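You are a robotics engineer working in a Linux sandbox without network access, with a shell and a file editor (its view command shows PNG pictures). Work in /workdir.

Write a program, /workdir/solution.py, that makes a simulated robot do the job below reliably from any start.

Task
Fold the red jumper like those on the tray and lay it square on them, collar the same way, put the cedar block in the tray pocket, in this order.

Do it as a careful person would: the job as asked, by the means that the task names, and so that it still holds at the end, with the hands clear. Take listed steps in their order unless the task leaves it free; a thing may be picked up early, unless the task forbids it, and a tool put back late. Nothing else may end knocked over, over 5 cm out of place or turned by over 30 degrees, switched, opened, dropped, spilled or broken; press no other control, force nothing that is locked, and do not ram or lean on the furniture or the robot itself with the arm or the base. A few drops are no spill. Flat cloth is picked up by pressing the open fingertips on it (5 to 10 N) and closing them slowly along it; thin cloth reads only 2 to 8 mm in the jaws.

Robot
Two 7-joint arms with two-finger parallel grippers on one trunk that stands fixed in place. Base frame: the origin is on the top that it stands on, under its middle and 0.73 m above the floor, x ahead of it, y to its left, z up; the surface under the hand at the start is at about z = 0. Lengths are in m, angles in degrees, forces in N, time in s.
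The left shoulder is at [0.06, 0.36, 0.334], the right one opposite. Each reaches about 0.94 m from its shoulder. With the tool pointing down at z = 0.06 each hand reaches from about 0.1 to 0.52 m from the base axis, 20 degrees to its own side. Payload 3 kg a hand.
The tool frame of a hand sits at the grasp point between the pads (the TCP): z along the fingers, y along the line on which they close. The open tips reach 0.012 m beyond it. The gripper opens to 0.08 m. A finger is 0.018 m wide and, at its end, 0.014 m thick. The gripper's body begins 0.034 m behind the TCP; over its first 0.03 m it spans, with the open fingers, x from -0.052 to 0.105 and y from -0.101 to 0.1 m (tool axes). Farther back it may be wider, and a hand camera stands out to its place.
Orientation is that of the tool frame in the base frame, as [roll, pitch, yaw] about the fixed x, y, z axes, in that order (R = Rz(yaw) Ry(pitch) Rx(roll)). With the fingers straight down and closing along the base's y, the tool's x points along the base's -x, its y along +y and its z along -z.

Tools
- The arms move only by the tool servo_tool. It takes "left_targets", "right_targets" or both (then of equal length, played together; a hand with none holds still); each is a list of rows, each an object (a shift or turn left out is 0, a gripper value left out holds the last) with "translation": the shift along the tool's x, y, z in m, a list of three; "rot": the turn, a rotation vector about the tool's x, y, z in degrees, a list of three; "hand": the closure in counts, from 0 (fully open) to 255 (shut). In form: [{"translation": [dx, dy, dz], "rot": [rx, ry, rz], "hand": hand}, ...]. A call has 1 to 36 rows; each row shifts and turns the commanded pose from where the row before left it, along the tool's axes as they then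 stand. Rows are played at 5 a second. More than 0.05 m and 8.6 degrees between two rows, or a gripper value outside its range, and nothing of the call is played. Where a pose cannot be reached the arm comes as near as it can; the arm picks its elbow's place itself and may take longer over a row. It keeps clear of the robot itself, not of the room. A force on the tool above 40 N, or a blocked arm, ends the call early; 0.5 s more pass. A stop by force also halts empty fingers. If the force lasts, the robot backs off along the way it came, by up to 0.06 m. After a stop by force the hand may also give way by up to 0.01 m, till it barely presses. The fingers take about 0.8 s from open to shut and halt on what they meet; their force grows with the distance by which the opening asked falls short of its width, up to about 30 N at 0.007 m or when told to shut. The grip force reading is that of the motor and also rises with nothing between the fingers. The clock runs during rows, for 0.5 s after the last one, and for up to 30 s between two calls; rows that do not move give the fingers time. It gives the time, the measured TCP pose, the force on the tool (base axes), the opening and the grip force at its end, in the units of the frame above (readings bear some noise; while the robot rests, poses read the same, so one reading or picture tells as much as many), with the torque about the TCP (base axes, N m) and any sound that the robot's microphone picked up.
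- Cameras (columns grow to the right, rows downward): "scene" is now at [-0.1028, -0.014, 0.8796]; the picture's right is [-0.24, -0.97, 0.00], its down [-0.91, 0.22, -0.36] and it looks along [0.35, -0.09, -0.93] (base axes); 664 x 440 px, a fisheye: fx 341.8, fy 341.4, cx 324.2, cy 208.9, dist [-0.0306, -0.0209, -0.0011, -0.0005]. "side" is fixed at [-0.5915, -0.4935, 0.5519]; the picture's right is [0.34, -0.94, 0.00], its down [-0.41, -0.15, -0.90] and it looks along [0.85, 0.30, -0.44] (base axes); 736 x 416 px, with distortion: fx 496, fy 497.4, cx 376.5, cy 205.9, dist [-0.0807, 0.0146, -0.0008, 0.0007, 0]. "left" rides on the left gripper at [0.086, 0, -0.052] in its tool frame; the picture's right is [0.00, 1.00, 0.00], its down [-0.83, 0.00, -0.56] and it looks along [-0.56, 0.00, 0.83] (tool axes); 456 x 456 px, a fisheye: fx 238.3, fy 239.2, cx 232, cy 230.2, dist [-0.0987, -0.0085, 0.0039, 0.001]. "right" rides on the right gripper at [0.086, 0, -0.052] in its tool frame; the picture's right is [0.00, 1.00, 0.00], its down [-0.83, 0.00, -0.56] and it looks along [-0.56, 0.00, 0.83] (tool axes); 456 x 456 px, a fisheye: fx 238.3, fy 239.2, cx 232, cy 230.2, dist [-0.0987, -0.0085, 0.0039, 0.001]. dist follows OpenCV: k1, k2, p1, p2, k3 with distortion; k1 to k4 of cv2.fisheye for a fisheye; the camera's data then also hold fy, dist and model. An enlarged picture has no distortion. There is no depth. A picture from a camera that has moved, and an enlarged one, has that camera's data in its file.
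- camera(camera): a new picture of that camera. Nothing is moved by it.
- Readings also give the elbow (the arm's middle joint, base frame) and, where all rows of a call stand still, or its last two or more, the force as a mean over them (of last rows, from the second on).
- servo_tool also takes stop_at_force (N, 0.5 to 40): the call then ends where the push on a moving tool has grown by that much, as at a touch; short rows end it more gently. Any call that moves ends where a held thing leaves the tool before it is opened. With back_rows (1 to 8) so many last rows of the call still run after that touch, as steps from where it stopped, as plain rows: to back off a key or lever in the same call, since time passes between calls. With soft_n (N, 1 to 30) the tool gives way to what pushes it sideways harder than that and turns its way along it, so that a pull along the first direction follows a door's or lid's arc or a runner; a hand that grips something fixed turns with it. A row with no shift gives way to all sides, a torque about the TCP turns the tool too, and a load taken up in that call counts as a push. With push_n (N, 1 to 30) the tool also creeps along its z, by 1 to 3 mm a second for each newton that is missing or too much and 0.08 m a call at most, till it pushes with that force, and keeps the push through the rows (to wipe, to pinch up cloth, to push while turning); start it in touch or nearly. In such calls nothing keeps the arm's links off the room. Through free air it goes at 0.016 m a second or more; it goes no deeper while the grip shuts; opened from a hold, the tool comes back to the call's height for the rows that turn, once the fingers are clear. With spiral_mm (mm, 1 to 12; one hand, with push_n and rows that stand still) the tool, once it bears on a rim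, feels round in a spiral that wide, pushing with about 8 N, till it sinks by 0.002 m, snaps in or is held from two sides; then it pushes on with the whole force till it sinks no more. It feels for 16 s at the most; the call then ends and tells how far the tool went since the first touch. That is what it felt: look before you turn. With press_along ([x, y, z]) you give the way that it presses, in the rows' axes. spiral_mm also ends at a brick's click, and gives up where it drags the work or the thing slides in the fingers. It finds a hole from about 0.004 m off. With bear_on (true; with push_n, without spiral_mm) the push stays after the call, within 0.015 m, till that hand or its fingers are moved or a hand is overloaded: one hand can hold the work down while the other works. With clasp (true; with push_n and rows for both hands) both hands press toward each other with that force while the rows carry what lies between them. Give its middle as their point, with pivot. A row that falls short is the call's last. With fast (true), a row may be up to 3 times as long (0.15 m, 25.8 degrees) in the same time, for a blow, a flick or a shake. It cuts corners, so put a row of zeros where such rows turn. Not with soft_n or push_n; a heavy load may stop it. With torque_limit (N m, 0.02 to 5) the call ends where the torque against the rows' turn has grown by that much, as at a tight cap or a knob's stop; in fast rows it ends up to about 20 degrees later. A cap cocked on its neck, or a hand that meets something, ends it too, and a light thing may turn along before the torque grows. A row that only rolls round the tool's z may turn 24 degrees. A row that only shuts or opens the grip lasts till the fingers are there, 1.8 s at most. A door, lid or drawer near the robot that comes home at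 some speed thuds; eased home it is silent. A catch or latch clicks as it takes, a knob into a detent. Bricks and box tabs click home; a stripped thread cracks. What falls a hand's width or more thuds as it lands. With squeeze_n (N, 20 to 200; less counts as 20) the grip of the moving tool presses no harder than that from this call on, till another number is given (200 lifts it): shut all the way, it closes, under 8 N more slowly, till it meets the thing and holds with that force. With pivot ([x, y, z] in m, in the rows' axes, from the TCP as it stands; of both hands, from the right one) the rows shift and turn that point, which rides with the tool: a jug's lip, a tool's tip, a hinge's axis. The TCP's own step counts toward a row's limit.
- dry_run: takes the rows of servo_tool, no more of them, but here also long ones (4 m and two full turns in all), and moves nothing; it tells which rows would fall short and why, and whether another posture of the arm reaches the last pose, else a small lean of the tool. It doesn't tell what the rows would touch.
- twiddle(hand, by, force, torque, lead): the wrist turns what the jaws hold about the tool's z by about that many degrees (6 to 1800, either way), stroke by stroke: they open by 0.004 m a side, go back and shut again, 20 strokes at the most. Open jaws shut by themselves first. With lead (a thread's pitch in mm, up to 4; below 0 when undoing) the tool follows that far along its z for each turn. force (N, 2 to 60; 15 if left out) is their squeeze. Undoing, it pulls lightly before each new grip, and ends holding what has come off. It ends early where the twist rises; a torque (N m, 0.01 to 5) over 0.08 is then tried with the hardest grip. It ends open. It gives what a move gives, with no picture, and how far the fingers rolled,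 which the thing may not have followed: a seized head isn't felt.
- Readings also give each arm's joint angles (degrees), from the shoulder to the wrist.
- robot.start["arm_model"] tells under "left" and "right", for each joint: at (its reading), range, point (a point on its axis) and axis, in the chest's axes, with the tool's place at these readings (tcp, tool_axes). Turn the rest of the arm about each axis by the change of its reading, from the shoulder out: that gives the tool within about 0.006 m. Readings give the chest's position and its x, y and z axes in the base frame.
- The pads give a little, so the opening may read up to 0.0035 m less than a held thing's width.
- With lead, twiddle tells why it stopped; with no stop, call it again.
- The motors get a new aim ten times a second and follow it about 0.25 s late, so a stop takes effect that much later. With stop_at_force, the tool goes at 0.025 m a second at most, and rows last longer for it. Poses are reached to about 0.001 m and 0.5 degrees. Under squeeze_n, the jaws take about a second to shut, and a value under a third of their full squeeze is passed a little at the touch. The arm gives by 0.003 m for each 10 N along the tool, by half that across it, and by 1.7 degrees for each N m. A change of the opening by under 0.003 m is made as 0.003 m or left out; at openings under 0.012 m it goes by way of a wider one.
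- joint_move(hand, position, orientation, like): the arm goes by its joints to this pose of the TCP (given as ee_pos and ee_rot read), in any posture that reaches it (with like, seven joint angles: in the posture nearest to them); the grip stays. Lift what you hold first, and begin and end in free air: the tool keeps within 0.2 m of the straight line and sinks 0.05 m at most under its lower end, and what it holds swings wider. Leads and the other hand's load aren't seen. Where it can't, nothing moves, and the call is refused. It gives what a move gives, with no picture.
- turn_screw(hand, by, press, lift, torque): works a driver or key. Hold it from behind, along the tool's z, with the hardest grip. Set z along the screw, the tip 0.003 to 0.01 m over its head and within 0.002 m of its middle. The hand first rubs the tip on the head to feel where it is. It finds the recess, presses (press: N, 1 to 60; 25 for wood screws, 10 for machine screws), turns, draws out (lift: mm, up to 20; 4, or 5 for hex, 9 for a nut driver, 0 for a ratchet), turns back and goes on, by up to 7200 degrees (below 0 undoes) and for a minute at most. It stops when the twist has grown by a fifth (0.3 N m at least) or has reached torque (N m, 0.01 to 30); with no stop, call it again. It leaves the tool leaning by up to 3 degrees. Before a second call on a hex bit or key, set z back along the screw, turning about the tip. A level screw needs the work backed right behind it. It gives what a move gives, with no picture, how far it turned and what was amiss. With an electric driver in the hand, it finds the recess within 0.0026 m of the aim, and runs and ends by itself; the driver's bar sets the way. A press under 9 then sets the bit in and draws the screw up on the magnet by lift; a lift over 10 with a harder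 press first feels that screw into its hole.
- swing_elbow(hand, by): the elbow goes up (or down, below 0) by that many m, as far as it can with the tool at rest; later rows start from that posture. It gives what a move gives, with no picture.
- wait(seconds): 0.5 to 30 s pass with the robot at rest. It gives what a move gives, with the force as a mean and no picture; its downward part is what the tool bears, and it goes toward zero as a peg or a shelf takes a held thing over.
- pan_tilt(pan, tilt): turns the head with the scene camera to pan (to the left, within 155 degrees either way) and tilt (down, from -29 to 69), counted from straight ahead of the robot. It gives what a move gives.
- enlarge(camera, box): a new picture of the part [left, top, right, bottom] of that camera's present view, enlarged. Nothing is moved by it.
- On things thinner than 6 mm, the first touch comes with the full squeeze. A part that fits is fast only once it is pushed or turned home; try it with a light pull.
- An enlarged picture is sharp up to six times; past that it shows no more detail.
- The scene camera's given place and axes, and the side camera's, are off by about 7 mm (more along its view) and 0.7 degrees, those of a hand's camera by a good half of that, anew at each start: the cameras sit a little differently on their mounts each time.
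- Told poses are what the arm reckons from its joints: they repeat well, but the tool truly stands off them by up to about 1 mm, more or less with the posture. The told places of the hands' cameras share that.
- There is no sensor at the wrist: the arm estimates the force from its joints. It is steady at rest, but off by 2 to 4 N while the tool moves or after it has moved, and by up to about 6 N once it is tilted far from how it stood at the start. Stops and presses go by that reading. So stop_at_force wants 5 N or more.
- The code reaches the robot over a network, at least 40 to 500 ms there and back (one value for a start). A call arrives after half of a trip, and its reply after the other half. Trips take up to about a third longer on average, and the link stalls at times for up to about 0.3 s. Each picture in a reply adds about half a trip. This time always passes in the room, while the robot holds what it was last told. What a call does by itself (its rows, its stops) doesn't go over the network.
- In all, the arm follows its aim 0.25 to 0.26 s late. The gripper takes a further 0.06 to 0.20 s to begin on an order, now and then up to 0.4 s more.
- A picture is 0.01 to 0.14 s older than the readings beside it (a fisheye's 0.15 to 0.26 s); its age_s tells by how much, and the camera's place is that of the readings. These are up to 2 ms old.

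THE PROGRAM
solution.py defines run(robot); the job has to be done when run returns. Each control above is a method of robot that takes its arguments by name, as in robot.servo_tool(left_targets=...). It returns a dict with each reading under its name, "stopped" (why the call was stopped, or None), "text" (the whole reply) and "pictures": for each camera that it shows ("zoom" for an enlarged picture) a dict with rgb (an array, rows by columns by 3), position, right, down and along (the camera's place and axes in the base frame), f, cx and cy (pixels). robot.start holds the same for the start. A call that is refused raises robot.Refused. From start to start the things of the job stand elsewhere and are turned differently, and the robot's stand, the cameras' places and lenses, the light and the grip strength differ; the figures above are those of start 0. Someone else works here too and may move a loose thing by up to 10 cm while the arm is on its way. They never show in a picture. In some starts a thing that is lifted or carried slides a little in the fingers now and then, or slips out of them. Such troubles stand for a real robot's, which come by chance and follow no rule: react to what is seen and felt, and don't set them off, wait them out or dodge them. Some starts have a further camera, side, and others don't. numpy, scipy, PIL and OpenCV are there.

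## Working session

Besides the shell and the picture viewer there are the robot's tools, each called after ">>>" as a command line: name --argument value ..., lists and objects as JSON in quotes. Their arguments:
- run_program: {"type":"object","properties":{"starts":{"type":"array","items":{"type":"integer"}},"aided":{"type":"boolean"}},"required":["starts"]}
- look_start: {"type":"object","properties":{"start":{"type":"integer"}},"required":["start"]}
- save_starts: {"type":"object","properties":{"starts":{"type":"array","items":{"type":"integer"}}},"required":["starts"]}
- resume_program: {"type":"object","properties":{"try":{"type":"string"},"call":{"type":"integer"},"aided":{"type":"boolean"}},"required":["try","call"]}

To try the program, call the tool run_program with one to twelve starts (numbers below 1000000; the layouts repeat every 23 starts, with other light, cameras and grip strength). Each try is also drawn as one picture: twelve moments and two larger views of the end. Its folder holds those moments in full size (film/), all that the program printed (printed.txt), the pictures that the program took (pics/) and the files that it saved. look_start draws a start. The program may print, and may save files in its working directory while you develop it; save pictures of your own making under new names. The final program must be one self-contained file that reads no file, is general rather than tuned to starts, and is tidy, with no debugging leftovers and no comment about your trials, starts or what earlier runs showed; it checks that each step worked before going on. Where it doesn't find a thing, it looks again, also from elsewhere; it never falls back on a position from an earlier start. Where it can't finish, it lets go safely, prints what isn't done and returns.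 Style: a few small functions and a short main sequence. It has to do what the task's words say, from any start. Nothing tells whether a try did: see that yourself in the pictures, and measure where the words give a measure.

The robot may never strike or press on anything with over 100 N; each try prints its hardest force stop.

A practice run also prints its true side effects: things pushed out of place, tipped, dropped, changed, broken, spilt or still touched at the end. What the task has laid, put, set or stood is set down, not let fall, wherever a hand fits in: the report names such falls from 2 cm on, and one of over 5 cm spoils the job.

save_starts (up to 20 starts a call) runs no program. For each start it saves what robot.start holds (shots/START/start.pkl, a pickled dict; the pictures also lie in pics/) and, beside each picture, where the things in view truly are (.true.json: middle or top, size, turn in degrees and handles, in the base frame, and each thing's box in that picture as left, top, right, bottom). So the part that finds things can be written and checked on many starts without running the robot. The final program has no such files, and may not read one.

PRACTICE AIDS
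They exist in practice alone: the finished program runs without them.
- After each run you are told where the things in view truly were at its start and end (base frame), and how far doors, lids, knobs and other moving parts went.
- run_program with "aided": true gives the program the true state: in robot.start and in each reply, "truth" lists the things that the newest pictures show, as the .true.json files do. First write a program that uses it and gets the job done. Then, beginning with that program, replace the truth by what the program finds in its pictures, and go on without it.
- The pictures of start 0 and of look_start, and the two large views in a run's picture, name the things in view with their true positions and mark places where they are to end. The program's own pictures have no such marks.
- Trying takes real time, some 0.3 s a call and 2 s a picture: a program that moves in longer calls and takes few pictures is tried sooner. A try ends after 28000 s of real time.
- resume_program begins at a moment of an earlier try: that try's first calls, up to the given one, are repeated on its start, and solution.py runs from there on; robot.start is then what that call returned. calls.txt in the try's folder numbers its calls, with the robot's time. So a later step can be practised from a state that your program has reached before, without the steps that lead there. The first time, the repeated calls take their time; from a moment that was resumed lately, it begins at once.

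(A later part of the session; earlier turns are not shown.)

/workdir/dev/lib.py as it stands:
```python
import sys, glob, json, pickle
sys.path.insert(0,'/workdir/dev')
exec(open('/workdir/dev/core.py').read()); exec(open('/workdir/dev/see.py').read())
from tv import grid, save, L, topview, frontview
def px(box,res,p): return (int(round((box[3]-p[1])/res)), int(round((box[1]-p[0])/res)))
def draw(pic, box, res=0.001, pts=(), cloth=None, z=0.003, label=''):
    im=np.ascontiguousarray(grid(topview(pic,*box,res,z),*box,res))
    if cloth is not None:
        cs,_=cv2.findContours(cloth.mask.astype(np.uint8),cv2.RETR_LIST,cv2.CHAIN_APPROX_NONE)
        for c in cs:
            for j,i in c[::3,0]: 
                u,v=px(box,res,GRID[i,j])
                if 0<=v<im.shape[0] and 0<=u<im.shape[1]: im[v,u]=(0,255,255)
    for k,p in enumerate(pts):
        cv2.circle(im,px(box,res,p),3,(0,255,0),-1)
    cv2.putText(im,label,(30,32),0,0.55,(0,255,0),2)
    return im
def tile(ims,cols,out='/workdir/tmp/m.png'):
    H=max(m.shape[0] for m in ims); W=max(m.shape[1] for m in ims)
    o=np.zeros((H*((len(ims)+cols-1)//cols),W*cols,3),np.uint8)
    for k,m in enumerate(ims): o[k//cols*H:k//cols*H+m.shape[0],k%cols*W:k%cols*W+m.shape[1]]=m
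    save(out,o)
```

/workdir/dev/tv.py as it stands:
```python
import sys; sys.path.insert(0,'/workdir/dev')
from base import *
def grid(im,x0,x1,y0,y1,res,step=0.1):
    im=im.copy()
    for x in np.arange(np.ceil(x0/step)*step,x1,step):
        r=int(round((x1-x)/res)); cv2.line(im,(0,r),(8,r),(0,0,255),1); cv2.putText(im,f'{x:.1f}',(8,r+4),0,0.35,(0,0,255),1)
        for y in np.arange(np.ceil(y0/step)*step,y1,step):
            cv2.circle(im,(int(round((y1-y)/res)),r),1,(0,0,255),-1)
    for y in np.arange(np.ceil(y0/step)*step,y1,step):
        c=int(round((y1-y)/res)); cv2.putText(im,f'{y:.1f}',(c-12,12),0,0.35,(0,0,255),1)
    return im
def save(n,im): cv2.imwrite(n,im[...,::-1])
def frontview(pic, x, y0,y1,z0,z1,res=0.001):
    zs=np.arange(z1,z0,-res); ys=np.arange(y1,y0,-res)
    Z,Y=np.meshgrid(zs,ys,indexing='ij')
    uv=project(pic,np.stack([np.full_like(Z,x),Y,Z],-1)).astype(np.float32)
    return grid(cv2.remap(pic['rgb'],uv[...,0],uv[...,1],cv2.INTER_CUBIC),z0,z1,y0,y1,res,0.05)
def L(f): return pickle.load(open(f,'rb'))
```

```bash
cd /workdir && cp dev/core.py dev/core_old.py && cat > dev/core.py <<'E'
import time, pickle, os  #dbg
import numpy as np
import cv2
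from scipy import ndimage
from scipy.spatial.transform import Rotation as Rot

HANDS = ("left", "right")
SIDE = {"left": 1, "right": -1}
DOWN = np.diag([-1.0, 1.0, -1.0])
UP = np.array([0, 0, 1.0, 0, 0, 0])
CAMERA_AT = np.array([0.086, 0.0, -0.052])
CAMERA_ALONG = np.array([-0.564, 0.0, 0.826])
WRIST_BACK, WRIST_ASIDE = 0.207, 0.088
FOLDED, STRETCHED = 0.255, 0.69


class Trouble(Exception):
    """A step didn't come out as it should."""


def unit(v):
    return np.asarray(v, float) / (np.linalg.norm(v, axis=-1, keepdims=True) + 1e-12)


def heading(v):
    return np.degrees(np.arctan2(v[1], v[0]))


def toward(angle):
    return np.array([np.cos(np.radians(angle)), np.sin(np.radians(angle))])


def across(v):
    return np.array([-v[1], v[0]])


def wrap(angle):
    return (angle + 180) % 360 - 180


def counts(width):
    return int(round(255 * (1 - width / 0.08)))


def pose(xy, z, yaw, lean=(0, 0)):
    """x, y, z, the yaw that the hand's camera faces, and the lean of the tips in x and y."""
    return np.array([xy[0], xy[1], z, yaw, lean[0], lean[1]], float)


def rotation(p):
    lean = Rot.from_rotvec([p[5], -p[4], 0], degrees=True)
    return (lean * Rot.from_euler("z", p[3], degrees=True)).as_matrix() @ DOWN


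def project(pic, points):
    p = np.asarray(points, float) - pic["position"]
    x, y, z = p @ pic["right"], p @ pic["down"], p @ pic["along"]
    r = np.hypot(x, y) + 1e-12
    angle = np.arctan2(r, z)
    if pic.get("model") == "fisheye":
        spread = angle * np.polyval(np.r_[pic["dist"][3::-1], 1], angle ** 2)
    else:
        spread = np.tan(np.minimum(angle, 1.3))
    spread = np.where(angle < 1.3, spread, 100) / r
    return np.stack([pic["cx"] + pic["f"] * x * spread, pic["cy"] + pic.get("fy", pic["f"]) * y * spread], -1)


class Arms:
    """Both arms, moved through poses in the base frame."""

    def __init__(self, robot):
        self.robot, self.now = robot, robot.start
        self.n = 0  #dbg
        chest = np.array(robot.start["chest position"])
        self.shoulder = {h: np.array([*robot.start["arm_model"][h]["point"][0][:2], 0]) + chest for h in HANDS}
        self.aim = {h: pose((0, 0), 0, 0) for h in HANDS}
        self.aim = {h: self.measured(h) for h in HANDS}

    def call(self, name, **arguments):
        t = time.time()  #dbg
        reply = getattr(self.robot, name)(**arguments)
        if "left_ee_pos" in reply:
            self.now = reply
        self.n += 1  #dbg
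        extra = [l for l in reply['text'].split('\n') if l.split(':')[0] not in self.robot.start and not any(k in l for k in ('joints allow', 'mean force', 'so far', 'stopped in'))] if name not in ('camera', 'enlarge') else ''  #dbg
        if name not in ('camera', 'enlarge'): self.log(f"[{self.n}] {name} real {time.time()-t:.0f} sim {reply.get('time')} {str(reply.get('stopped') or '')[:110]} {str(extra or '')[:220]}")  #dbg
        return reply

    def log(self, *a):  #dbg
        with open('log.txt', 'a') as f: print(*[np.round(x, 3) if isinstance(x, (float, np.ndarray, np.floating)) else x for x in a], file=f)  #dbg

    def show(self, h):  #dbg
        r = self.now  #dbg
        self.log('   ', h[0], self.at(h), self.aim[h][3:].round(), 'F', r[h+'_force'], 'w', str(r[h+'_gripper_width']), 'q', np.round(r[h+'_joint angles']).astype(int).tolist())  #dbg

    def truth(self, name='red jumper'):  #dbg
        for x in self.now.get('truth') or []:  #dbg
            if x['name'] == name: return x  #dbg

    def tr(self):  #dbg
        t = self.truth()  #dbg
        if t: self.log('    T', *[t[k] for k in ('own_corners', 'neck', 'lies_open', 'top_z')])  #dbg

    def snap(self, camera, tag=None, box=None):
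        if box is None:
            pic = self.call("camera", camera=camera)["pictures"][camera]
        else:
            pic = self.call("enlarge", camera=camera, box=[int(v) for v in box])["pictures"]["zoom"]
        pickle.dump(pic, open(f'{self.n:03d}_{tag}.pkl', 'wb'))  #dbg
        return pic

    def at(self, hand):
        return np.array(self.now[hand + "_ee_pos"])

    def axes(self, hand):
        return Rot.from_euler("xyz", self.now[hand + "_ee_rot"], degrees=True).as_matrix()

    def width(self, hand):
        return self.now[hand + "_gripper_width"]

    def measured(self, hand):
        axes = self.axes(hand)
        lean = np.degrees(np.arccos(np.clip(-axes[2, 2], -1, 1))) * unit(axes[:2, 2])
        upright = rotation(pose((0, 0), 0, 0, lean)).T @ axes
        yaw = self.aim[hand][3] + wrap(-heading(upright[:, 0]) - self.aim[hand][3])
        return pose(self.at(hand), self.at(hand)[2], yaw, lean)

    def outward(self, hand, xy):
        return unit(np.asarray(xy)[:2] - self.shoulder[hand][:2])

    def yaw_for(self, hand, xy, yaw, either=False):
        """That yaw (with either, or its opposite) within the wrist's range at that place."""
        middle = heading(self.outward(hand, xy)) - 45 * SIDE[hand]
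        if either:
            middle = np.clip(self.aim[hand][3], middle - 55, middle + 55)
            return middle + (yaw - middle + 90) % 180 - 90
        return middle + wrap(yaw - middle)

    def strain(self, hand, p, leans):
        """For each lean, by how much the arm is folded or stretched too far at this place."""
        size = np.radians(np.linalg.norm(leans, axis=1, keepdims=True))
        tips = np.hstack([np.sin(size) * unit(leans), -np.cos(size)])
        back = np.r_[-self.outward(hand, p), 0]
        wrist = p[:3] - WRIST_BACK * tips + WRIST_ASIDE * unit(back - (tips @ back)[:, None] * tips)
        span = np.linalg.norm(wrist - self.shoulder[hand], axis=1)
        return np.maximum(np.maximum(FOLDED - span, span - STRETCHED), 0)

    def eased(self, hand, p, way=None, limits=(-45, 65)):
        """The pose, leant along way just enough to be in easy reach."""
        more = np.arange(*limits, 0.5)
        leans = p[4:] + more[:, None] * (self.outward(hand, p) if way is None else way)
        return np.r_[p[:4], leans[np.argmin(np.abs(more) + 1e4 * self.strain(hand, p, leans))]]

    def stance(self, hand, xy, z, yaw):
        """A pose with level fingertips and a yaw as near to this one as the arm's reach allows."""
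        radial = (heading(self.outward(hand, xy)) - yaw + 90) % 180 - 90
        for turn in np.linspace(0, radial, 10):
            p = self.eased(hand, pose(xy, z, yaw + turn), toward(yaw + turn), (-35, 15))
            if self.strain(hand, p, p[None, 4:])[0] < 0.002:
                return p
        raise Trouble(f"the {hand} hand can't reach {np.round(xy, 2)}")

    def view(self, hand, xy, height, yaw, slant=0):
        """The pose in which the hand's camera looks down on this place."""
        p = pose(xy, 0, yaw, (slant - 34) * toward(yaw))
        along = rotation(p) @ CAMERA_ALONG
        p[:3] += along * height / along[2] - rotation(p) @ CAMERA_AT
        return p

    def path(self, ways, speed, start):
        """Way points of each hand, turned into poses a fifth of a second apart."""
        steps = {h: [] for h in ways}
        fine = np.linspace(0, 1, 25)
        for ends in zip(*[zip([start[h]] + w[:-1], w) for h, w in ways.items()]):
            legs = [np.array([self.eased(h, a + (b - a) * s) for s in fine]) for h, (a, b) in zip(ways, ends)]
            gaps = np.diff(legs, axis=1)
            cost = np.maximum(np.linalg.norm(gaps[..., :3], axis=2) * 5 / speed, np.linalg.norm(gaps[..., 3:], axis=2) / 7.5)
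            clock = np.r_[0, np.cumsum(cost.max(0) + 1e-6)]
            ticks = np.linspace(0, clock[-1], int(np.ceil(clock[-1])) + 1)[1:]
            for h, leg in zip(ways, legs):
                steps[h] += list(np.array([np.interp(ticks, clock, c) for c in leg.T]).T)
        for h, s in steps.items():
            if len(s) > 2 or np.abs(self.eased(h, start[h]) - start[h]).max() > 0.4:
                steps[h] = s
        return {h: [0.6 * start[h] + 0.4 * s[0], *s[:-1], 0.4 * ([start[h]] + s)[-2] + 0.6 * s[-1], s[-1]] for h, s in steps.items()}

    def rows(self, hand, poses):
        here, axes, rows = self.at(hand), self.axes(hand), []
        for p in poses:
            then = rotation(p)
            rows.append({"translation": (axes.T @ (p[:3] - here)).tolist(),
                         "rot": Rot.from_matrix(axes.T @ then).as_rotvec(degrees=True).tolist()})
            here, axes = p[:3], then
        return rows

    def move(self, ways, speed=0.23, opening=None, rest=0, **options):
        """Take the hands through their way points together."""
        steps = self.path(ways, speed, {h: self.measured(h) for h in ways})
        rows = {h: self.rows(h, s + s[-1:] * rest) for h, s in steps.items()}
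        for h in ways:
            self.aim[h] = steps[h][-1]
            if opening is not None:
                rows[h][0]["hand"] = counts(opening)
        for first in range(0, len(rows[h]), 36):
            reply = self.call("servo_tool", **{h + "_targets": r[first:first + 36] for h, r in rows.items()}, **options)
            if reply["stopped"]:
                break
        for h in rows: self.show(h)  #dbg
        if reply["stopped"] or any(np.linalg.norm(self.at(h) - self.aim[h][:3]) > 0.015 for h in ways):
            self.aim.update({h: self.measured(h) for h in ways})
            raise Trouble(reply["stopped"] or "a hand fell short")

    def fingers(self, hands, widths, **options):
        reply = self.call("servo_tool", **{h + "_targets": [{"hand": counts(w)} for w in widths] for h in hands}, **options)
        for h in hands: self.show(h)  #dbg
        return reply
E
python3 - <<'E'
s=open('/workdir/dev/core.py').read()
s=s.replace('''        for h, s in steps.items():
            if len(s) > 2 or np.abs(self.eased(h, start[h]) - start[h]).max() > 0.4:
                steps[h] = s
''','')
open('/workdir/dev/core.py','w').write(s)
E
cat > tmp/a.py <<'E'
exec(open('/workdir/dev/lib.py').read())
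import json
for s in range(23):
    T={}
    for f in glob.glob(f'/workdir/shots/{s}/pics/*.true.json'):
        for t in json.load(open(f))['things']: T[t['name']]=t
    tr=T.get('knitwear tray'); j=T.get('red jumper'); 
    B=s in (2,3,6,8,12,15,17,19)
    if tr:
        a=toward(tr['yaw']); c=np.array(tr['centre'][:2]); cs=np.array([c+i*a*0.115+k*across(a)*0.16 for i in(-1,1) for k in (-1,1)])
        print(s,'B' if B else 'A', 'tray near edge', cs[np.argsort(-cs[:,1]*(1 if B else -1))[:2]].round(2).tolist(), 'cuff', j and j['own_corners'][1])
E
python3 tmp/a.py
```

```text
0 A tray near edge [[0.37, -0.14], [0.07, -0.03]] cuff [0.22, -0.787, 0.003]
3 B tray near edge [[0.1, 0.09], [0.41, 0.05]] cuff [0.208, 0.766, 0.003]
4 A tray near edge [[0.11, -0.06], [0.43, -0.06]] cuff [0.297, -0.683, 0.003]
5 A tray near edge [[0.42, -0.15], [0.1, -0.13]] cuff [0.217, -0.742, 0.003]
6 B tray near edge [[0.12, 0.08], [0.44, 0.06]] cuff [0.199, 0.777, 0.003]
7 A tray near edge [[0.4, -0.13], [0.08, -0.12]] cuff [0.212, -0.772, 0.003]
9 A tray near edge [[0.39, -0.11], [0.07, -0.11]] cuff [0.24, -0.756, 0.003]
12 B tray near edge [[0.11, 0.05], [0.42, 0.02]] cuff [0.114, 0.618, 0.003]
13 A tray near edge [[0.12, -0.17], [0.44, -0.13]] cuff [0.148, -0.701, 0.003]
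14 A tray near edge [[0.15, -0.2], [0.46, -0.13]] cuff [0.252, -0.657, 0.003]
17 B tray near edge [[0.12, 0.08], [0.44, 0.07]] cuff [0.177, 0.674, 0.003]
20 A tray near edge [[0.37, -0.06], [0.06, 0.02]] cuff [0.274, -0.658, 0.003]
21 A tray near edge [[0.13, -0.14], [0.44, -0.07]] cuff [0.183, -0.672, 0.003]
22 A tray near edge [[0.41, -0.09], [0.09, -0.08]] cuff [0.192, -0.766, 0.003]
```

```bash
cd /workdir; ls; ls dev runs; cat dev/core.py
```

```text
dev
pics
runs
shots
solution.py
start0
tmp
dev:
base.py
core.py
core_old.py
e1.py
e2.py
e3.py
e4.py
e5.py
e6.py
kin.py
lib.py
mont.py
ov.py
see.py
tv.py

runs:
003_start0
004_start0
005_start0
005_start2
005_start5
005_start8
006_start0
006_start1
006_start12
006_start2
006_start3
006_start4
006_start5
006_start6
007_start100
007_start123
007_start31
007_start54
007_start77
007_start8
008_start0
008_start2
008_start24
008_start26
008_start30
008_start35
008_start5
008_start50
008_start52
008_start55
008_start61
008_start8
import time, pickle, os  #dbg
import numpy as np
import cv2
from scipy import ndimage
from scipy.spatial.transform import Rotation as Rot

HANDS = ("left", "right")
SIDE = {"left": 1, "right": -1}
DOWN = np.diag([-1.0, 1.0, -1.0])
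UP = np.array([0, 0, 1.0, 0, 0, 0])
CAMERA_AT = np.array([0.086, 0.0, -0.052])
CAMERA_ALONG = np.array([-0.564, 0.0, 0.826])
WRIST_BACK, WRIST_ASIDE = 0.207, 0.088
FOLDED, STRETCHED = 0.255, 0.69


class Trouble(Exception):
    """A step didn't come out as it should."""


def unit(v):
    return np.asarray(v, float) / (np.linalg.norm(v, axis=-1, keepdims=True) + 1e-12)


def heading(v):
    return np.degrees(np.arctan2(v[1], v[0]))


def toward(angle):
    return np.array([np.cos(np.radians(angle)), np.sin(np.radians(angle))])


def across(v):
    return np.array([-v[1], v[0]])


def wrap(angle):
    return (angle + 180) % 360 - 180


def counts(width):
    return int(round(255 * (1 - width / 0.08)))


def pose(xy, z, yaw, lean=(0, 0)):
    """x, y, z, the yaw that the hand's camera faces, and the lean of the tips in x and y."""
    return np.array([xy[0], xy[1], z, yaw, lean[0], lean[1]], float)


def rotation(p):
    lean = Rot.from_rotvec([p[5], -p[4], 0], degrees=True)
    return (lean * Rot.from_euler("z", p[3], degrees=True)).as_matrix() @ DOWN


def project(pic, points):
    p = np.asarray(points, float) - pic["position"]
    x, y, z = p @ pic["right"], p @ pic["down"], p @ pic["along"]
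    r = np.hypot(x, y) + 1e-12
    angle = np.arctan2(r, z)
    if pic.get("model") == "fisheye":
        spread = angle * np.polyval(np.r_[pic["dist"][3::-1], 1], angle ** 2)
    else:
        spread = np.tan(np.minimum(angle, 1.3))
    spread = np.where(angle < 1.3, spread, 100) / r
    return np.stack([pic["cx"] + pic["f"] * x * spread, pic["cy"] + pic.get("fy", pic["f"]) * y * spread], -1)


class Arms:
    """Both arms, moved through poses in the base frame."""

    def __init__(self, robot):
        self.robot, self.now = robot, robot.start
        self.n = 0  #dbg
        chest = np.array(robot.start["chest position"])
        self.shoulder = {h: np.array([*robot.start["arm_model"][h]["point"][0][:2], 0]) + chest for h in HANDS}
        self.aim = {h: pose((0, 0), 0, 0) for h in HANDS}
        self.aim = {h: self.measured(h) for h in HANDS}

    def call(self, name, **arguments):
        t = time.time()  #dbg
        reply = getattr(self.robot, name)(**arguments)
        if "left_ee_pos" in reply:
            self.now = reply
        self.n += 1  #dbg
        extra = [l for l in reply['text'].split('\n') if l.split(':')[0] not in self.robot.start and not any(k in l for k in ('joints allow', 'mean force', 'so far', 'stopped in'))] if name not in ('camera', 'enlarge') else ''  #dbg
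        if name not in ('camera', 'enlarge'): self.log(f"[{self.n}] {name} real {time.time()-t:.0f} sim {reply.get('time')} {str(reply.get('stopped') or '')[:110]} {str(extra or '')[:220]}")  #dbg
        return reply

    def log(self, *a):  #dbg
        with open('log.txt', 'a') as f: print(*[np.round(x, 3) if isinstance(x, (float, np.ndarray, np.floating)) else x for x in a], file=f)  #dbg

    def show(self, h):  #dbg
        r = self.now  #dbg
        self.log('   ', h[0], self.at(h), self.aim[h][3:].round(), 'F', r[h+'_force'], 'w', str(r[h+'_gripper_width']), 'q', np.round(r[h+'_joint angles']).astype(int).tolist())  #dbg

    def truth(self, name='red jumper'):  #dbg
        for x in self.now.get('truth') or []:  #dbg
            if x['name'] == name: return x  #dbg

    def tr(self):  #dbg
        t = self.truth()  #dbg
        if t: self.log('    T', *[t[k] for k in ('own_corners', 'neck', 'lies_open', 'top_z')])  #dbg

    def snap(self, camera, tag=None, box=None):
        if box is None:
            pic = self.call("camera", camera=camera)["pictures"][camera]
        else:
            pic = self.call("enlarge", camera=camera, box=[int(v) for v in box])["pictures"]["zoom"]
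        pickle.dump(pic, open(f'{self.n:03d}_{tag}.pkl', 'wb'))  #dbg
        return pic

    def at(self, hand):
        return np.array(self.now[hand + "_ee_pos"])

    def axes(self, hand):
        return Rot.from_euler("xyz", self.now[hand + "_ee_rot"], degrees=True).as_matrix()

    def width(self, hand):
        return self.now[hand + "_gripper_width"]

    def measured(self, hand):
        axes = self.axes(hand)
        lean = np.degrees(np.arccos(np.clip(-axes[2, 2], -1, 1))) * unit(axes[:2, 2])
        upright = rotation(pose((0, 0), 0, 0, lean)).T @ axes
        yaw = self.aim[hand][3] + wrap(-heading(upright[:, 0]) - self.aim[hand][3])
        return pose(self.at(hand), self.at(hand)[2], yaw, lean)

    def outward(self, hand, xy):
        return unit(np.asarray(xy)[:2] - self.shoulder[hand][:2])

    def yaw_for(self, hand, xy, yaw, either=False):
        """That yaw (with either, or its opposite) within the wrist's range at that place."""
        middle = heading(self.outward(hand, xy)) - 45 * SIDE[hand]
        if either:
            middle = np.clip(self.aim[hand][3], middle - 55, middle + 55)
            return middle + (yaw - middle + 90) % 180 - 90
        return middle + wrap(yaw - middle)

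    def strain(self, hand, p, leans):
        """For each lean, by how much the arm is folded or stretched too far at this place."""
        size = np.radians(np.linalg.norm(leans, axis=1, keepdims=True))
        tips = np.hstack([np.sin(size) * unit(leans), -np.cos(size)])
        back = np.r_[-self.outward(hand, p), 0]
        wrist = p[:3] - WRIST_BACK * tips + WRIST_ASIDE * unit(back - (tips @ back)[:, None] * tips)
        span = np.linalg.norm(wrist - self.shoulder[hand], axis=1)
        return np.maximum(np.maximum(FOLDED - span, span - STRETCHED), 0)

    def eased(self, hand, p, way=None, limits=(-45, 65)):
        """The pose, leant along way just enough to be in easy reach."""
        more = np.arange(*limits, 0.5)
        leans = p[4:] + more[:, None] * (self.outward(hand, p) if way is None else way)
        return np.r_[p[:4], leans[np.argmin(np.abs(more) + 1e4 * self.strain(hand, p, leans))]]

    def stance(self, hand, xy, z, yaw):
        """A pose with level fingertips and a yaw as near to this one as the arm's reach allows."""
        radial = (heading(self.outward(hand, xy)) - yaw + 90) % 180 - 90
        for turn in np.linspace(0, radial, 10):
            p = self.eased(hand, pose(xy, z, yaw + turn), toward(yaw + turn), (-35, 15))
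            if self.strain(hand, p, p[None, 4:])[0] < 0.002:
                return p
        raise Trouble(f"the {hand} hand can't reach {np.round(xy, 2)}")

    def view(self, hand, xy, height, yaw, slant=0):
        """The pose in which the hand's camera looks down on this place."""
        p = pose(xy, 0, yaw, (slant - 34) * toward(yaw))
        along = rotation(p) @ CAMERA_ALONG
        p[:3] += along * height / along[2] - rotation(p) @ CAMERA_AT
        return p

    def path(self, ways, speed, start):
        """Way points of each hand, turned into poses a fifth of a second apart."""
        steps = {h: [] for h in ways}
        fine = np.linspace(0, 1, 25)
        for ends in zip(*[zip([start[h]] + w[:-1], w) for h, w in ways.items()]):
            legs = [np.array([self.eased(h, a + (b - a) * s) for s in fine]) for h, (a, b) in zip(ways, ends)]
            gaps = np.diff(legs, axis=1)
            cost = np.maximum(np.linalg.norm(gaps[..., :3], axis=2) * 5 / speed, np.linalg.norm(gaps[..., 3:], axis=2) / 7.5)
            clock = np.r_[0, np.cumsum(cost.max(0) + 1e-6)]
            ticks = np.linspace(0, clock[-1], int(np.ceil(clock[-1])) + 1)[1:]
            for h, leg in zip(ways, legs):
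                steps[h] += list(np.array([np.interp(ticks, clock, c) for c in leg.T]).T)
        return {h: [0.6 * start[h] + 0.4 * s[0], *s[:-1], 0.4 * ([start[h]] + s)[-2] + 0.6 * s[-1], s[-1]] for h, s in steps.items()}

    def rows(self, hand, poses):
        here, axes, rows = self.at(hand), self.axes(hand), []
        for p in poses:
            then = rotation(p)
            rows.append({"translation": (axes.T @ (p[:3] - here)).tolist(),
                         "rot": Rot.from_matrix(axes.T @ then).as_rotvec(degrees=True).tolist()})
            here, axes = p[:3], then
        return rows

    def move(self, ways, speed=0.23, opening=None, rest=0, **options):
        """Take the hands through their way points together."""
        steps = self.path(ways, speed, {h: self.measured(h) for h in ways})
        rows = {h: self.rows(h, s + s[-1:] * rest) for h, s in steps.items()}
        for h in ways:
            self.aim[h] = steps[h][-1]
            if opening is not None:
                rows[h][0]["hand"] = counts(opening)
        for first in range(0, len(rows[h]), 36):
            reply = self.call("servo_tool", **{h + "_targets": r[first:first + 36] for h, r in rows.items()}, **options)
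            if reply["stopped"]:
                break
        for h in rows: self.show(h)  #dbg
        if reply["stopped"] or any(np.linalg.norm(self.at(h) - self.aim[h][:3]) > 0.015 for h in ways):
            self.aim.update({h: self.measured(h) for h in ways})
            raise Trouble(reply["stopped"] or "a hand fell short")

    def fingers(self, hands, widths, **options):
        reply = self.call("servo_tool", **{h + "_targets": [{"hand": counts(w)} for w in widths] for h in hands}, **options)
        for h in hands: self.show(h)  #dbg
        return reply
```

```bash
cd /workdir; cat dev/see.py; cat dev/e6.py; cat dev/lib.py; cat dev/ov.py
```

```text
CELL = 0.002
XS, YS = np.arange(-0.3, 0.8, CELL), np.arange(-1.0, 1.0, CELL)
GRID = np.stack(np.meshgrid(XS, YS, indexing="ij"), -1)


def from_above(pic, grid=GRID, z=0.003):
    """The picture as it would look from straight above, and where it holds anything."""
    uv = project(pic, np.dstack([grid, np.full(grid.shape[:2], z)])).astype(np.float32)
    rgb = cv2.remap(pic["rgb"], uv[..., 0], uv[..., 1], cv2.INTER_LINEAR)
    return rgb, rgb.max(-1) > 12


def chroma(rgb):
    logs = np.log(cv2.GaussianBlur(rgb.astype(np.float32), (0, 0), 0.8) + 4)
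    return logs[..., 0] - logs[..., 1], logs[..., 1] - logs[..., 2]


def largest(mask):
    n, labels, stats, _ = cv2.connectedComponentsWithStats(mask.astype(np.uint8))
    return labels == 1 + np.argmax(stats[1:, 4]) if n > 1 else mask


class Cloth:
    def __init__(self, pic, z=0.003):
        self.rgb, seen = from_above(pic, z=z)
        a, b = chroma(self.rgb)
        wood = seen & (b > 0.25) & (a > 0.05) & (a < b) & (np.linalg.norm(GRID - pic["position"][:2], axis=-1) < 0.35)
        a, b = a - np.median(a[wood]), b - np.median(b[wood])
        red = (seen & (a - b > 0.42) & (a > 0.25) & (b < -0.08)).astype(np.uint8)
        red = cv2.morphologyEx(red, cv2.MORPH_OPEN, np.ones((3, 3), np.uint8))
        self.mask = ndimage.binary_fill_holes(largest(cv2.morphologyEx(red, cv2.MORPH_CLOSE, np.ones((3, 3), np.uint8))))
        self.points = GRID[self.mask]

    def farthest(self, way):
        reach = self.points @ np.asarray(way, float)
        return self.points[reach > reach.max() - 0.002].mean(0)

    def end(self, start):
        """The tip that lies farthest from start, and the way from it into the cloth."""
        full = cv2.GaussianBlur(self.mask.astype(np.float32), (0, 0), 0.015 / CELL)[self.mask]
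        tip = self.points[np.argmax(np.linalg.norm(self.points - start, axis=1) - 0.1 * full)]
        near = self.points[np.linalg.norm(self.points - tip, axis=1) < 0.04]
        return tip, unit(near.mean(0) - tip)

    def thickest(self):
        depth = cv2.distanceTransform(self.mask.astype(np.uint8), cv2.DIST_L2, 5)
        return GRID[depth > 0.9 * depth.max()].mean(0)

    def cuff(self, way):
        """The middle of the end that reaches farthest that way, and the way from it along the sleeve."""
        tip = self.farthest(way)
        gap = np.linalg.norm(self.points - tip, axis=1)
        inward = unit(self.points[(gap > 0.06) & (gap < 0.11)].mean(0) - self.points[gap < 0.06].mean(0))
        near = self.points[gap < 0.08]
        depth = near @ inward
        return near[depth < depth.min() + 0.03].mean(0), inward


UP = np.array([0, 0, 1., 0, 0, 0])

def pinch(b, spots, width=0.06, via=0.08):
    b.move({h: [p + UP*via, p + UP*0.024] for h, p in spots.items()}, grips={h: counts(width) for h in spots})
    c = counts(width)
    b.fingers(list(spots), [c, c+1, c+2] + list(np.linspace(c, 255, 6)[1:]), push_n=6)

def setup(robot):
    b = Arms(robot)
    b.start = int(os.getcwd().split('start')[-1])
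    b.sg = sg = 1 if b.start % 23 in (2,3,6,8,12,15,17,19) else -1
    b.near, b.far = ('left','right') if sg>0 else ('right','left')
    b.edge = 0.62 if sg < 0 else {8: 0.435, 15: 0.44}.get(b.start % 23, 0.47)
    for h in HANDS: b.aim[h] = b.measured(h)
    return b

def look(b, xy, tag, height=0.45, clear=True):
    ways = {b.near: [b.aim[b.near] + UP*0.08, b.view(b.near, xy, height, 0)]}
    if clear:
        f = b.aim[b.far]
        ways[b.far] = [f + UP*0.08, pose([0.33, -b.sg*0.02], 0.3, 90*b.sg)]
    b.move(ways, grips={h: 0 for h in ways}); b.tr()
    return Cloth(b.snap(b.near, tag))

def peek(b, tag):
    if 'side' in b.robot.start['pictures'] or b.start % 23 in (): b.snap('side', tag)
    b.snap('scene', tag)

def to_s1(b):
    sg, near, far = b.sg, b.near, b.far
    c = np.array(b.truth()['centre'])[:2]
    blk = b.truth('cedar block')
    b.move({near: [b.view(near, c, 0.36, 0)], far: [b.view(far, [0.27, 0.02*sg], 0.42, 90*sg)]})
    cl = Cloth(b.snap(near, 'heap'), 0.01); b.snap(far, 'tray')
    if sg > 0:
        p = np.array(blk['centre'])[:2]; y = b.yaw_for(far, p, blk['yaw'], True)
        b.move({far: [pose(p, 0.1, y), pose(p, 0.016, y)]}); b.fingers([far], [255])
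        q = np.array([-0.02, 0.16]); y = b.yaw_for(far, q, 90)
        b.move({far: [b.aim[far] + UP*0.1]})
        p = np.array([0.33, -0.32])
        b.move({far: [pose([0.33, -0.1], 0.16, 0), pose([0.39, -0.33], 0.12, 0), pose([0.39, -0.33], 0.017, 0)]}); b.fingers([far], [0])
        b.move({far: [b.aim[far] + UP*0.15, pose([0.33, -0.1], 0.3, 90)]})
    tip, d = cl.end(cl.thickest())
    g = tip + d*0.008
    pinch(b, {near: pose(g, 0, b.yaw_for(near, g, heading(d), True))}, width=0.035, via=0.1)
    y = b.aim[near][3]
    X = min(0.5, b.edge - 0.09)
    y0, y1 = (0.76, 0.17) if sg > 0 else (-0.08, -0.74)
    y2 = b.yaw_for(near, [X, sg*0.45], 90, True)
    b.move({near: [pose(g, 0.3, y), pose([X, sg*0.55], 0.70, y2), pose([X, y0], 0.69, y2)],
            far: [pose([0.33, -sg*0.15], 0.3, 90*sg)]*3}, speed=0.22); b.tr()
    b.move({near: [pose([X, y1], 0.03, y2)]}, speed=0.2)
    b.fingers([near], [100])
    cl = look(b, [X-0.02, sg*0.44], 'stretched', 0.5, False)
    spots = {}
    for h, s in ((near, sg), (far, -sg)):
        g, d = cl.cuff([0, s])
        b.log('cuff', h, g, d)
        yaw = b.yaw_for(h, g, heading(-d*s*sg))
        spots[h] = pose(g, 0, yaw, -12*toward(yaw) if h == far else (0, 0))
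    pinch(b, spots, 0.05)
    X0, X1, Y = 0.53, (0.2 if sg > 0 else 0.23), 0.42
    def both(x, z, half, lean, zf=None):
        return {far: [pose([x, sg*(Y-half)], zf or z, 90*sg, [0, sg*lean])], near: [pose([x, sg*(Y+half)], z, 90*sg, [0, -sg*lean*0.6])]}
    def chain(*w): return {h: sum([x[h] for x in w], []) for h in HANDS}
    b.move(chain(both(X, 0.2, 0.31, 10), both(X0, 0.36, 0.325, 30)), rest=2); b.tr()
    b.call('pan_tilt', pan=sg*35, tilt=62)
    peek(b, 'T')
    b.move(chain(both(X1+0.2, 0.26, 0.325, 30), both(X1+0.03, 0.09, 0.325, 15, 0.11), both(X1, 0.035, 0.315, 0, 0.085)), speed=0.15); b.tr()
    b.fingers(HANDS, [100])
    return look(b, [X1+0.1, sg*Y], 'S1')

def side_hold(b, cl, cap_w, hem_w):
    sg, near, far = b.sg, b.near, b.far
    cf, cn = cl.farthest([1, -0.45*sg]), cl.farthest([1, 0.45*sg])
    u = unit(cf - cn); v = across(u) * np.sign(across(u)[0]); m = (cf + cn) / 2
    U, V = (cl.points - m) @ u, (cl.points - m) @ v
    b.log('hem', cf, cn, np.linalg.norm(cf - cn), 'depth', V[np.abs(U) < 0.05].min())
    top = V[np.abs(U - 0.168) < 0.003].max()
    cap = m + u*0.168 + v*(top - 0.02)
    b.log('cap', cap, top)
    a = heading(v)
    pinch(b, {near: pose(cap, 0, a)}, cap_w)
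    b.move({near: [pose(cap + [0, sg*0.02], 0.08, a), pose(cap + [-0.03, sg*0.11], 0.11, a + 45*sg, [0, -sg*25])],
            far: [b.aim[far], b.view(far, cf, 0.26, 180*sg, 10)]}, speed=0.15); b.tr()
    c2 = Cloth(b.snap(far, 'hemcorner')); peek(b, 'peel')
    sel = c2.points[np.linalg.norm(c2.points - cf, axis=1) < 0.06]
    corner = sel[np.argmax(sel @ (u + v))]
    b.log('corner', corner, 'was', cf)
    g = corner - u*0.014 - v*0.012
    pinch(b, {far: pose(g, 0, b.yaw_for(far, g, a + 180))}, hem_w, 0.06)
    b.snap(far, 'hemheld')
    return cap, g

def run(robot):
    b = setup(robot)
    sg, near, far = b.sg, b.near, b.far
    k = b.start // 23
    cl = to_s1(b)
    cap, g = side_hold(b, cl, 0.04, [0.04, 0.03, 0.05][k % 3])
    YH, S = (0.22 if sg > 0 else 0.27), 0.29
    XF = min(0.25, b.edge - 0.255)
    X0 = 0.55
    def both(x, z, dx=0.0, dz=0.045, lx=0.0, ly=25, y=0.0):
        return {far: [pose([x, sg*(YH+y)], z, 90*sg, [lx, sg*20])], near: [pose([x + dx, sg*(YH+S+y)], z + dz, 90*sg, [lx, -sg*ly])]}
    def chain(*w): return {h: sum([x[h] for x in w], []) for h in HANDS}
    first = {far: [pose([g[0], sg*(YH+0.02)], 0.13, 135*sg, [0, sg*10])], near: [pose([g[0]-0.04, sg*(YH+0.24)], 0.2, 70*sg, [0, -sg*25])]}
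    b.move(chain(first, both(0.45, 0.3), both(X0, 0.5, y=-0.13)), speed=0.18, rest=2); b.tr()
    peek(b, 'sidehold')
    b.move(chain(both(X0-0.02, 0.29), both(XF+0.05, 0.075, lx=-20), both(XF-0.01, 0.04, lx=-22)), speed=0.15); b.tr()
    peek(b, 'down')
    b.move(chain(both(XF+0.015, 0.04, 0.025, 0.03, lx=-22, ly=20), both(XF+0.035, 0.036, 0.04, 0.004, lx=-20, ly=20)), speed=0.08); b.tr()
    peek(b, 'flap')
    b.fingers(HANDS, [180])
    b.move({h: [b.aim[h] + [0.02, 0, 0.06, 0, 0, 0]] for h in HANDS})
    look(b, [XF+0.13, sg*(YH+0.16)], 'flap1', 0.42)
    peek(b, 'end')
import sys, glob, json, pickle
sys.path.insert(0,'/workdir/dev')
exec(open('/workdir/dev/core.py').read()); exec(open('/workdir/dev/see.py').read())
from tv import grid, save, L, topview, frontview
def px(box,res,p): return (int(round((box[3]-p[1])/res)), int(round((box[1]-p[0])/res)))
def draw(pic, box, res=0.001, pts=(), cloth=None, z=0.003, label=''):
    im=np.ascontiguousarray(grid(topview(pic,*box,res,z),*box,res))
    if cloth is not None:
        cs,_=cv2.findContours(cloth.mask.astype(np.uint8),cv2.RETR_LIST,cv2.CHAIN_APPROX_NONE)
        for c in cs:
            for j,i in c[::3,0]: 
                u,v=px(box,res,GRID[i,j])
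                if 0<=v<im.shape[0] and 0<=u<im.shape[1]: im[v,u]=(0,255,255)
    for k,p in enumerate(pts):
        cv2.circle(im,px(box,res,p),3,(0,255,0),-1)
    cv2.putText(im,label,(30,32),0,0.55,(0,255,0),2)
    return im
def tile(ims,cols,out='/workdir/tmp/m.png'):
    H=max(m.shape[0] for m in ims); W=max(m.shape[1] for m in ims)
    o=np.zeros((H*((len(ims)+cols-1)//cols),W*cols,3),np.uint8)
    for k,m in enumerate(ims): o[k//cols*H:k//cols*H+m.shape[0],k%cols*W:k%cols*W+m.shape[1]]=m
    save(out,o)
exec(open('/workdir/dev/lib.py').read())
# usage: ov.py RUN tag[,tag] [res] [cols] [starts]
run,tags=sys.argv[1],sys.argv[2].split(',')
res=float(sys.argv[3]) if len(sys.argv)>3 else 0.002
cols=int(sys.argv[4]) if len(sys.argv)>4 else 4
only=[int(v) for v in sys.argv[5].split(',')] if len(sys.argv)>5 else None
ims=[]
for d in sorted(glob.glob(f'/workdir/runs/{run}_*'),key=lambda d:(int(d.split('start')[-1].split('_')[0])%23 in (2,3,6,8,12,15,17,19),int(d.split('start')[-1].split('_')[0]))):
    s=int(d.split('start')[-1].split('_')[0]); B=s%23 in (2,3,6,8,12,15,17,19)
    if only and s not in only: continue
    for tag in tags:
        for f in sorted(glob.glob(f'{d}/*_{tag}.pkl')):
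            box=(0.05,0.55,0.0,0.88) if B else (0.15,0.65,-0.88,0.0)
            if os.environ.get('BOX'):
                x0,x1,y0,y1=eval(os.environ['BOX']); box=(x0,x1,y0,y1) if B else (x0+0.05,x1+0.05,-y1,-y0)
            ims.append(draw(L(f),box,res,label=f'{s} {os.path.basename(f)[:-4]}'))
tile(ims,cols); print(len(ims))
```

View /workdir/start0/pics/000_scene.png

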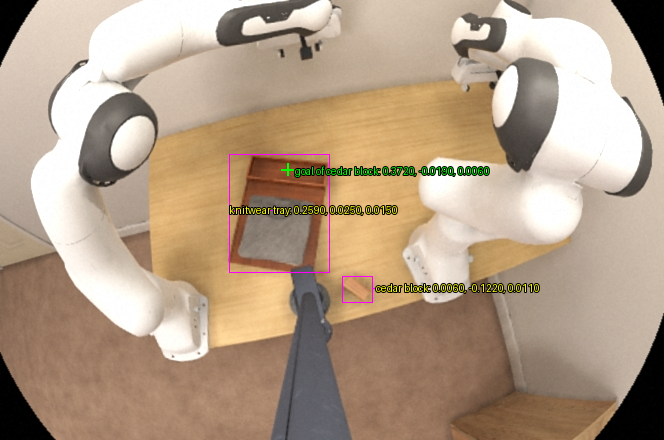

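View /workdir/start0/pics/000_side.png

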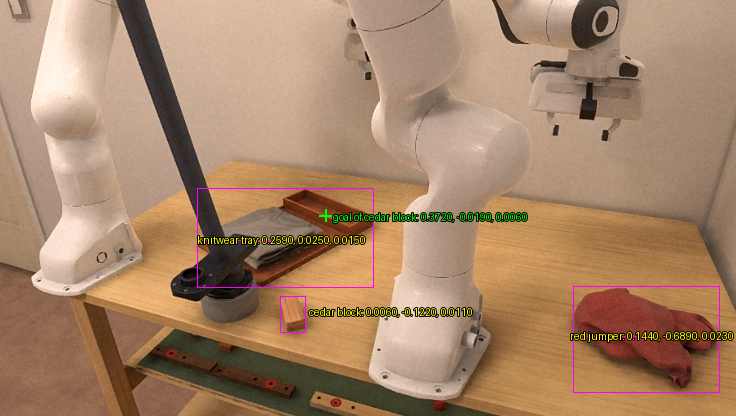

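```bash
cd /workdir; python3 dev/ov.py 008 S1 0.002 4; ls runs/008_start0; cat runs/008_start0/printed.txt | tail -30; cat dev/tv.py
```

```text
12
002_heap.pkl
003_tray.pkl
010_stretched.pkl
015_T.pkl
016_T.pkl
020_S1.pkl
024_hemcorner.pkl
025_peel.pkl
026_peel.pkl
029_hemheld.pkl
031_sidehold.pkl
032_sidehold.pkl
034_down.pkl
035_down.pkl
037_flap.pkl
038_flap.pkl
042_flap1.pkl
043_end.pkl
044_end.pkl
calls.txt
film
film.png
log.txt
pics
printed.txt
solution.py
import sys; sys.path.insert(0,'/workdir/dev')
from base import *
def grid(im,x0,x1,y0,y1,res,step=0.1):
    im=im.copy()
    for x in np.arange(np.ceil(x0/step)*step,x1,step):
        r=int(round((x1-x)/res)); cv2.line(im,(0,r),(8,r),(0,0,255),1); cv2.putText(im,f'{x:.1f}',(8,r+4),0,0.35,(0,0,255),1)
        for y in np.arange(np.ceil(y0/step)*step,y1,step):
            cv2.circle(im,(int(round((y1-y)/res)),r),1,(0,0,255),-1)
    for y in np.arange(np.ceil(y0/step)*step,y1,step):
        c=int(round((y1-y)/res)); cv2.putText(im,f'{y:.1f}',(c-12,12),0,0.35,(0,0,255),1)
    return im
def save(n,im): cv2.imwrite(n,im[...,::-1])
def frontview(pic, x, y0,y1,z0,z1,res=0.001):
    zs=np.arange(z1,z0,-res); ys=np.arange(y1,y0,-res)
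    Z,Y=np.meshgrid(zs,ys,indexing='ij')
    uv=project(pic,np.stack([np.full_like(Z,x),Y,Z],-1)).astype(np.float32)
    return grid(cv2.remap(pic['rgb'],uv[...,0],uv[...,1],cv2.INTER_CUBIC),z0,z1,y0,y1,res,0.05)
def L(f): return pickle.load(open(f,'rb'))
```

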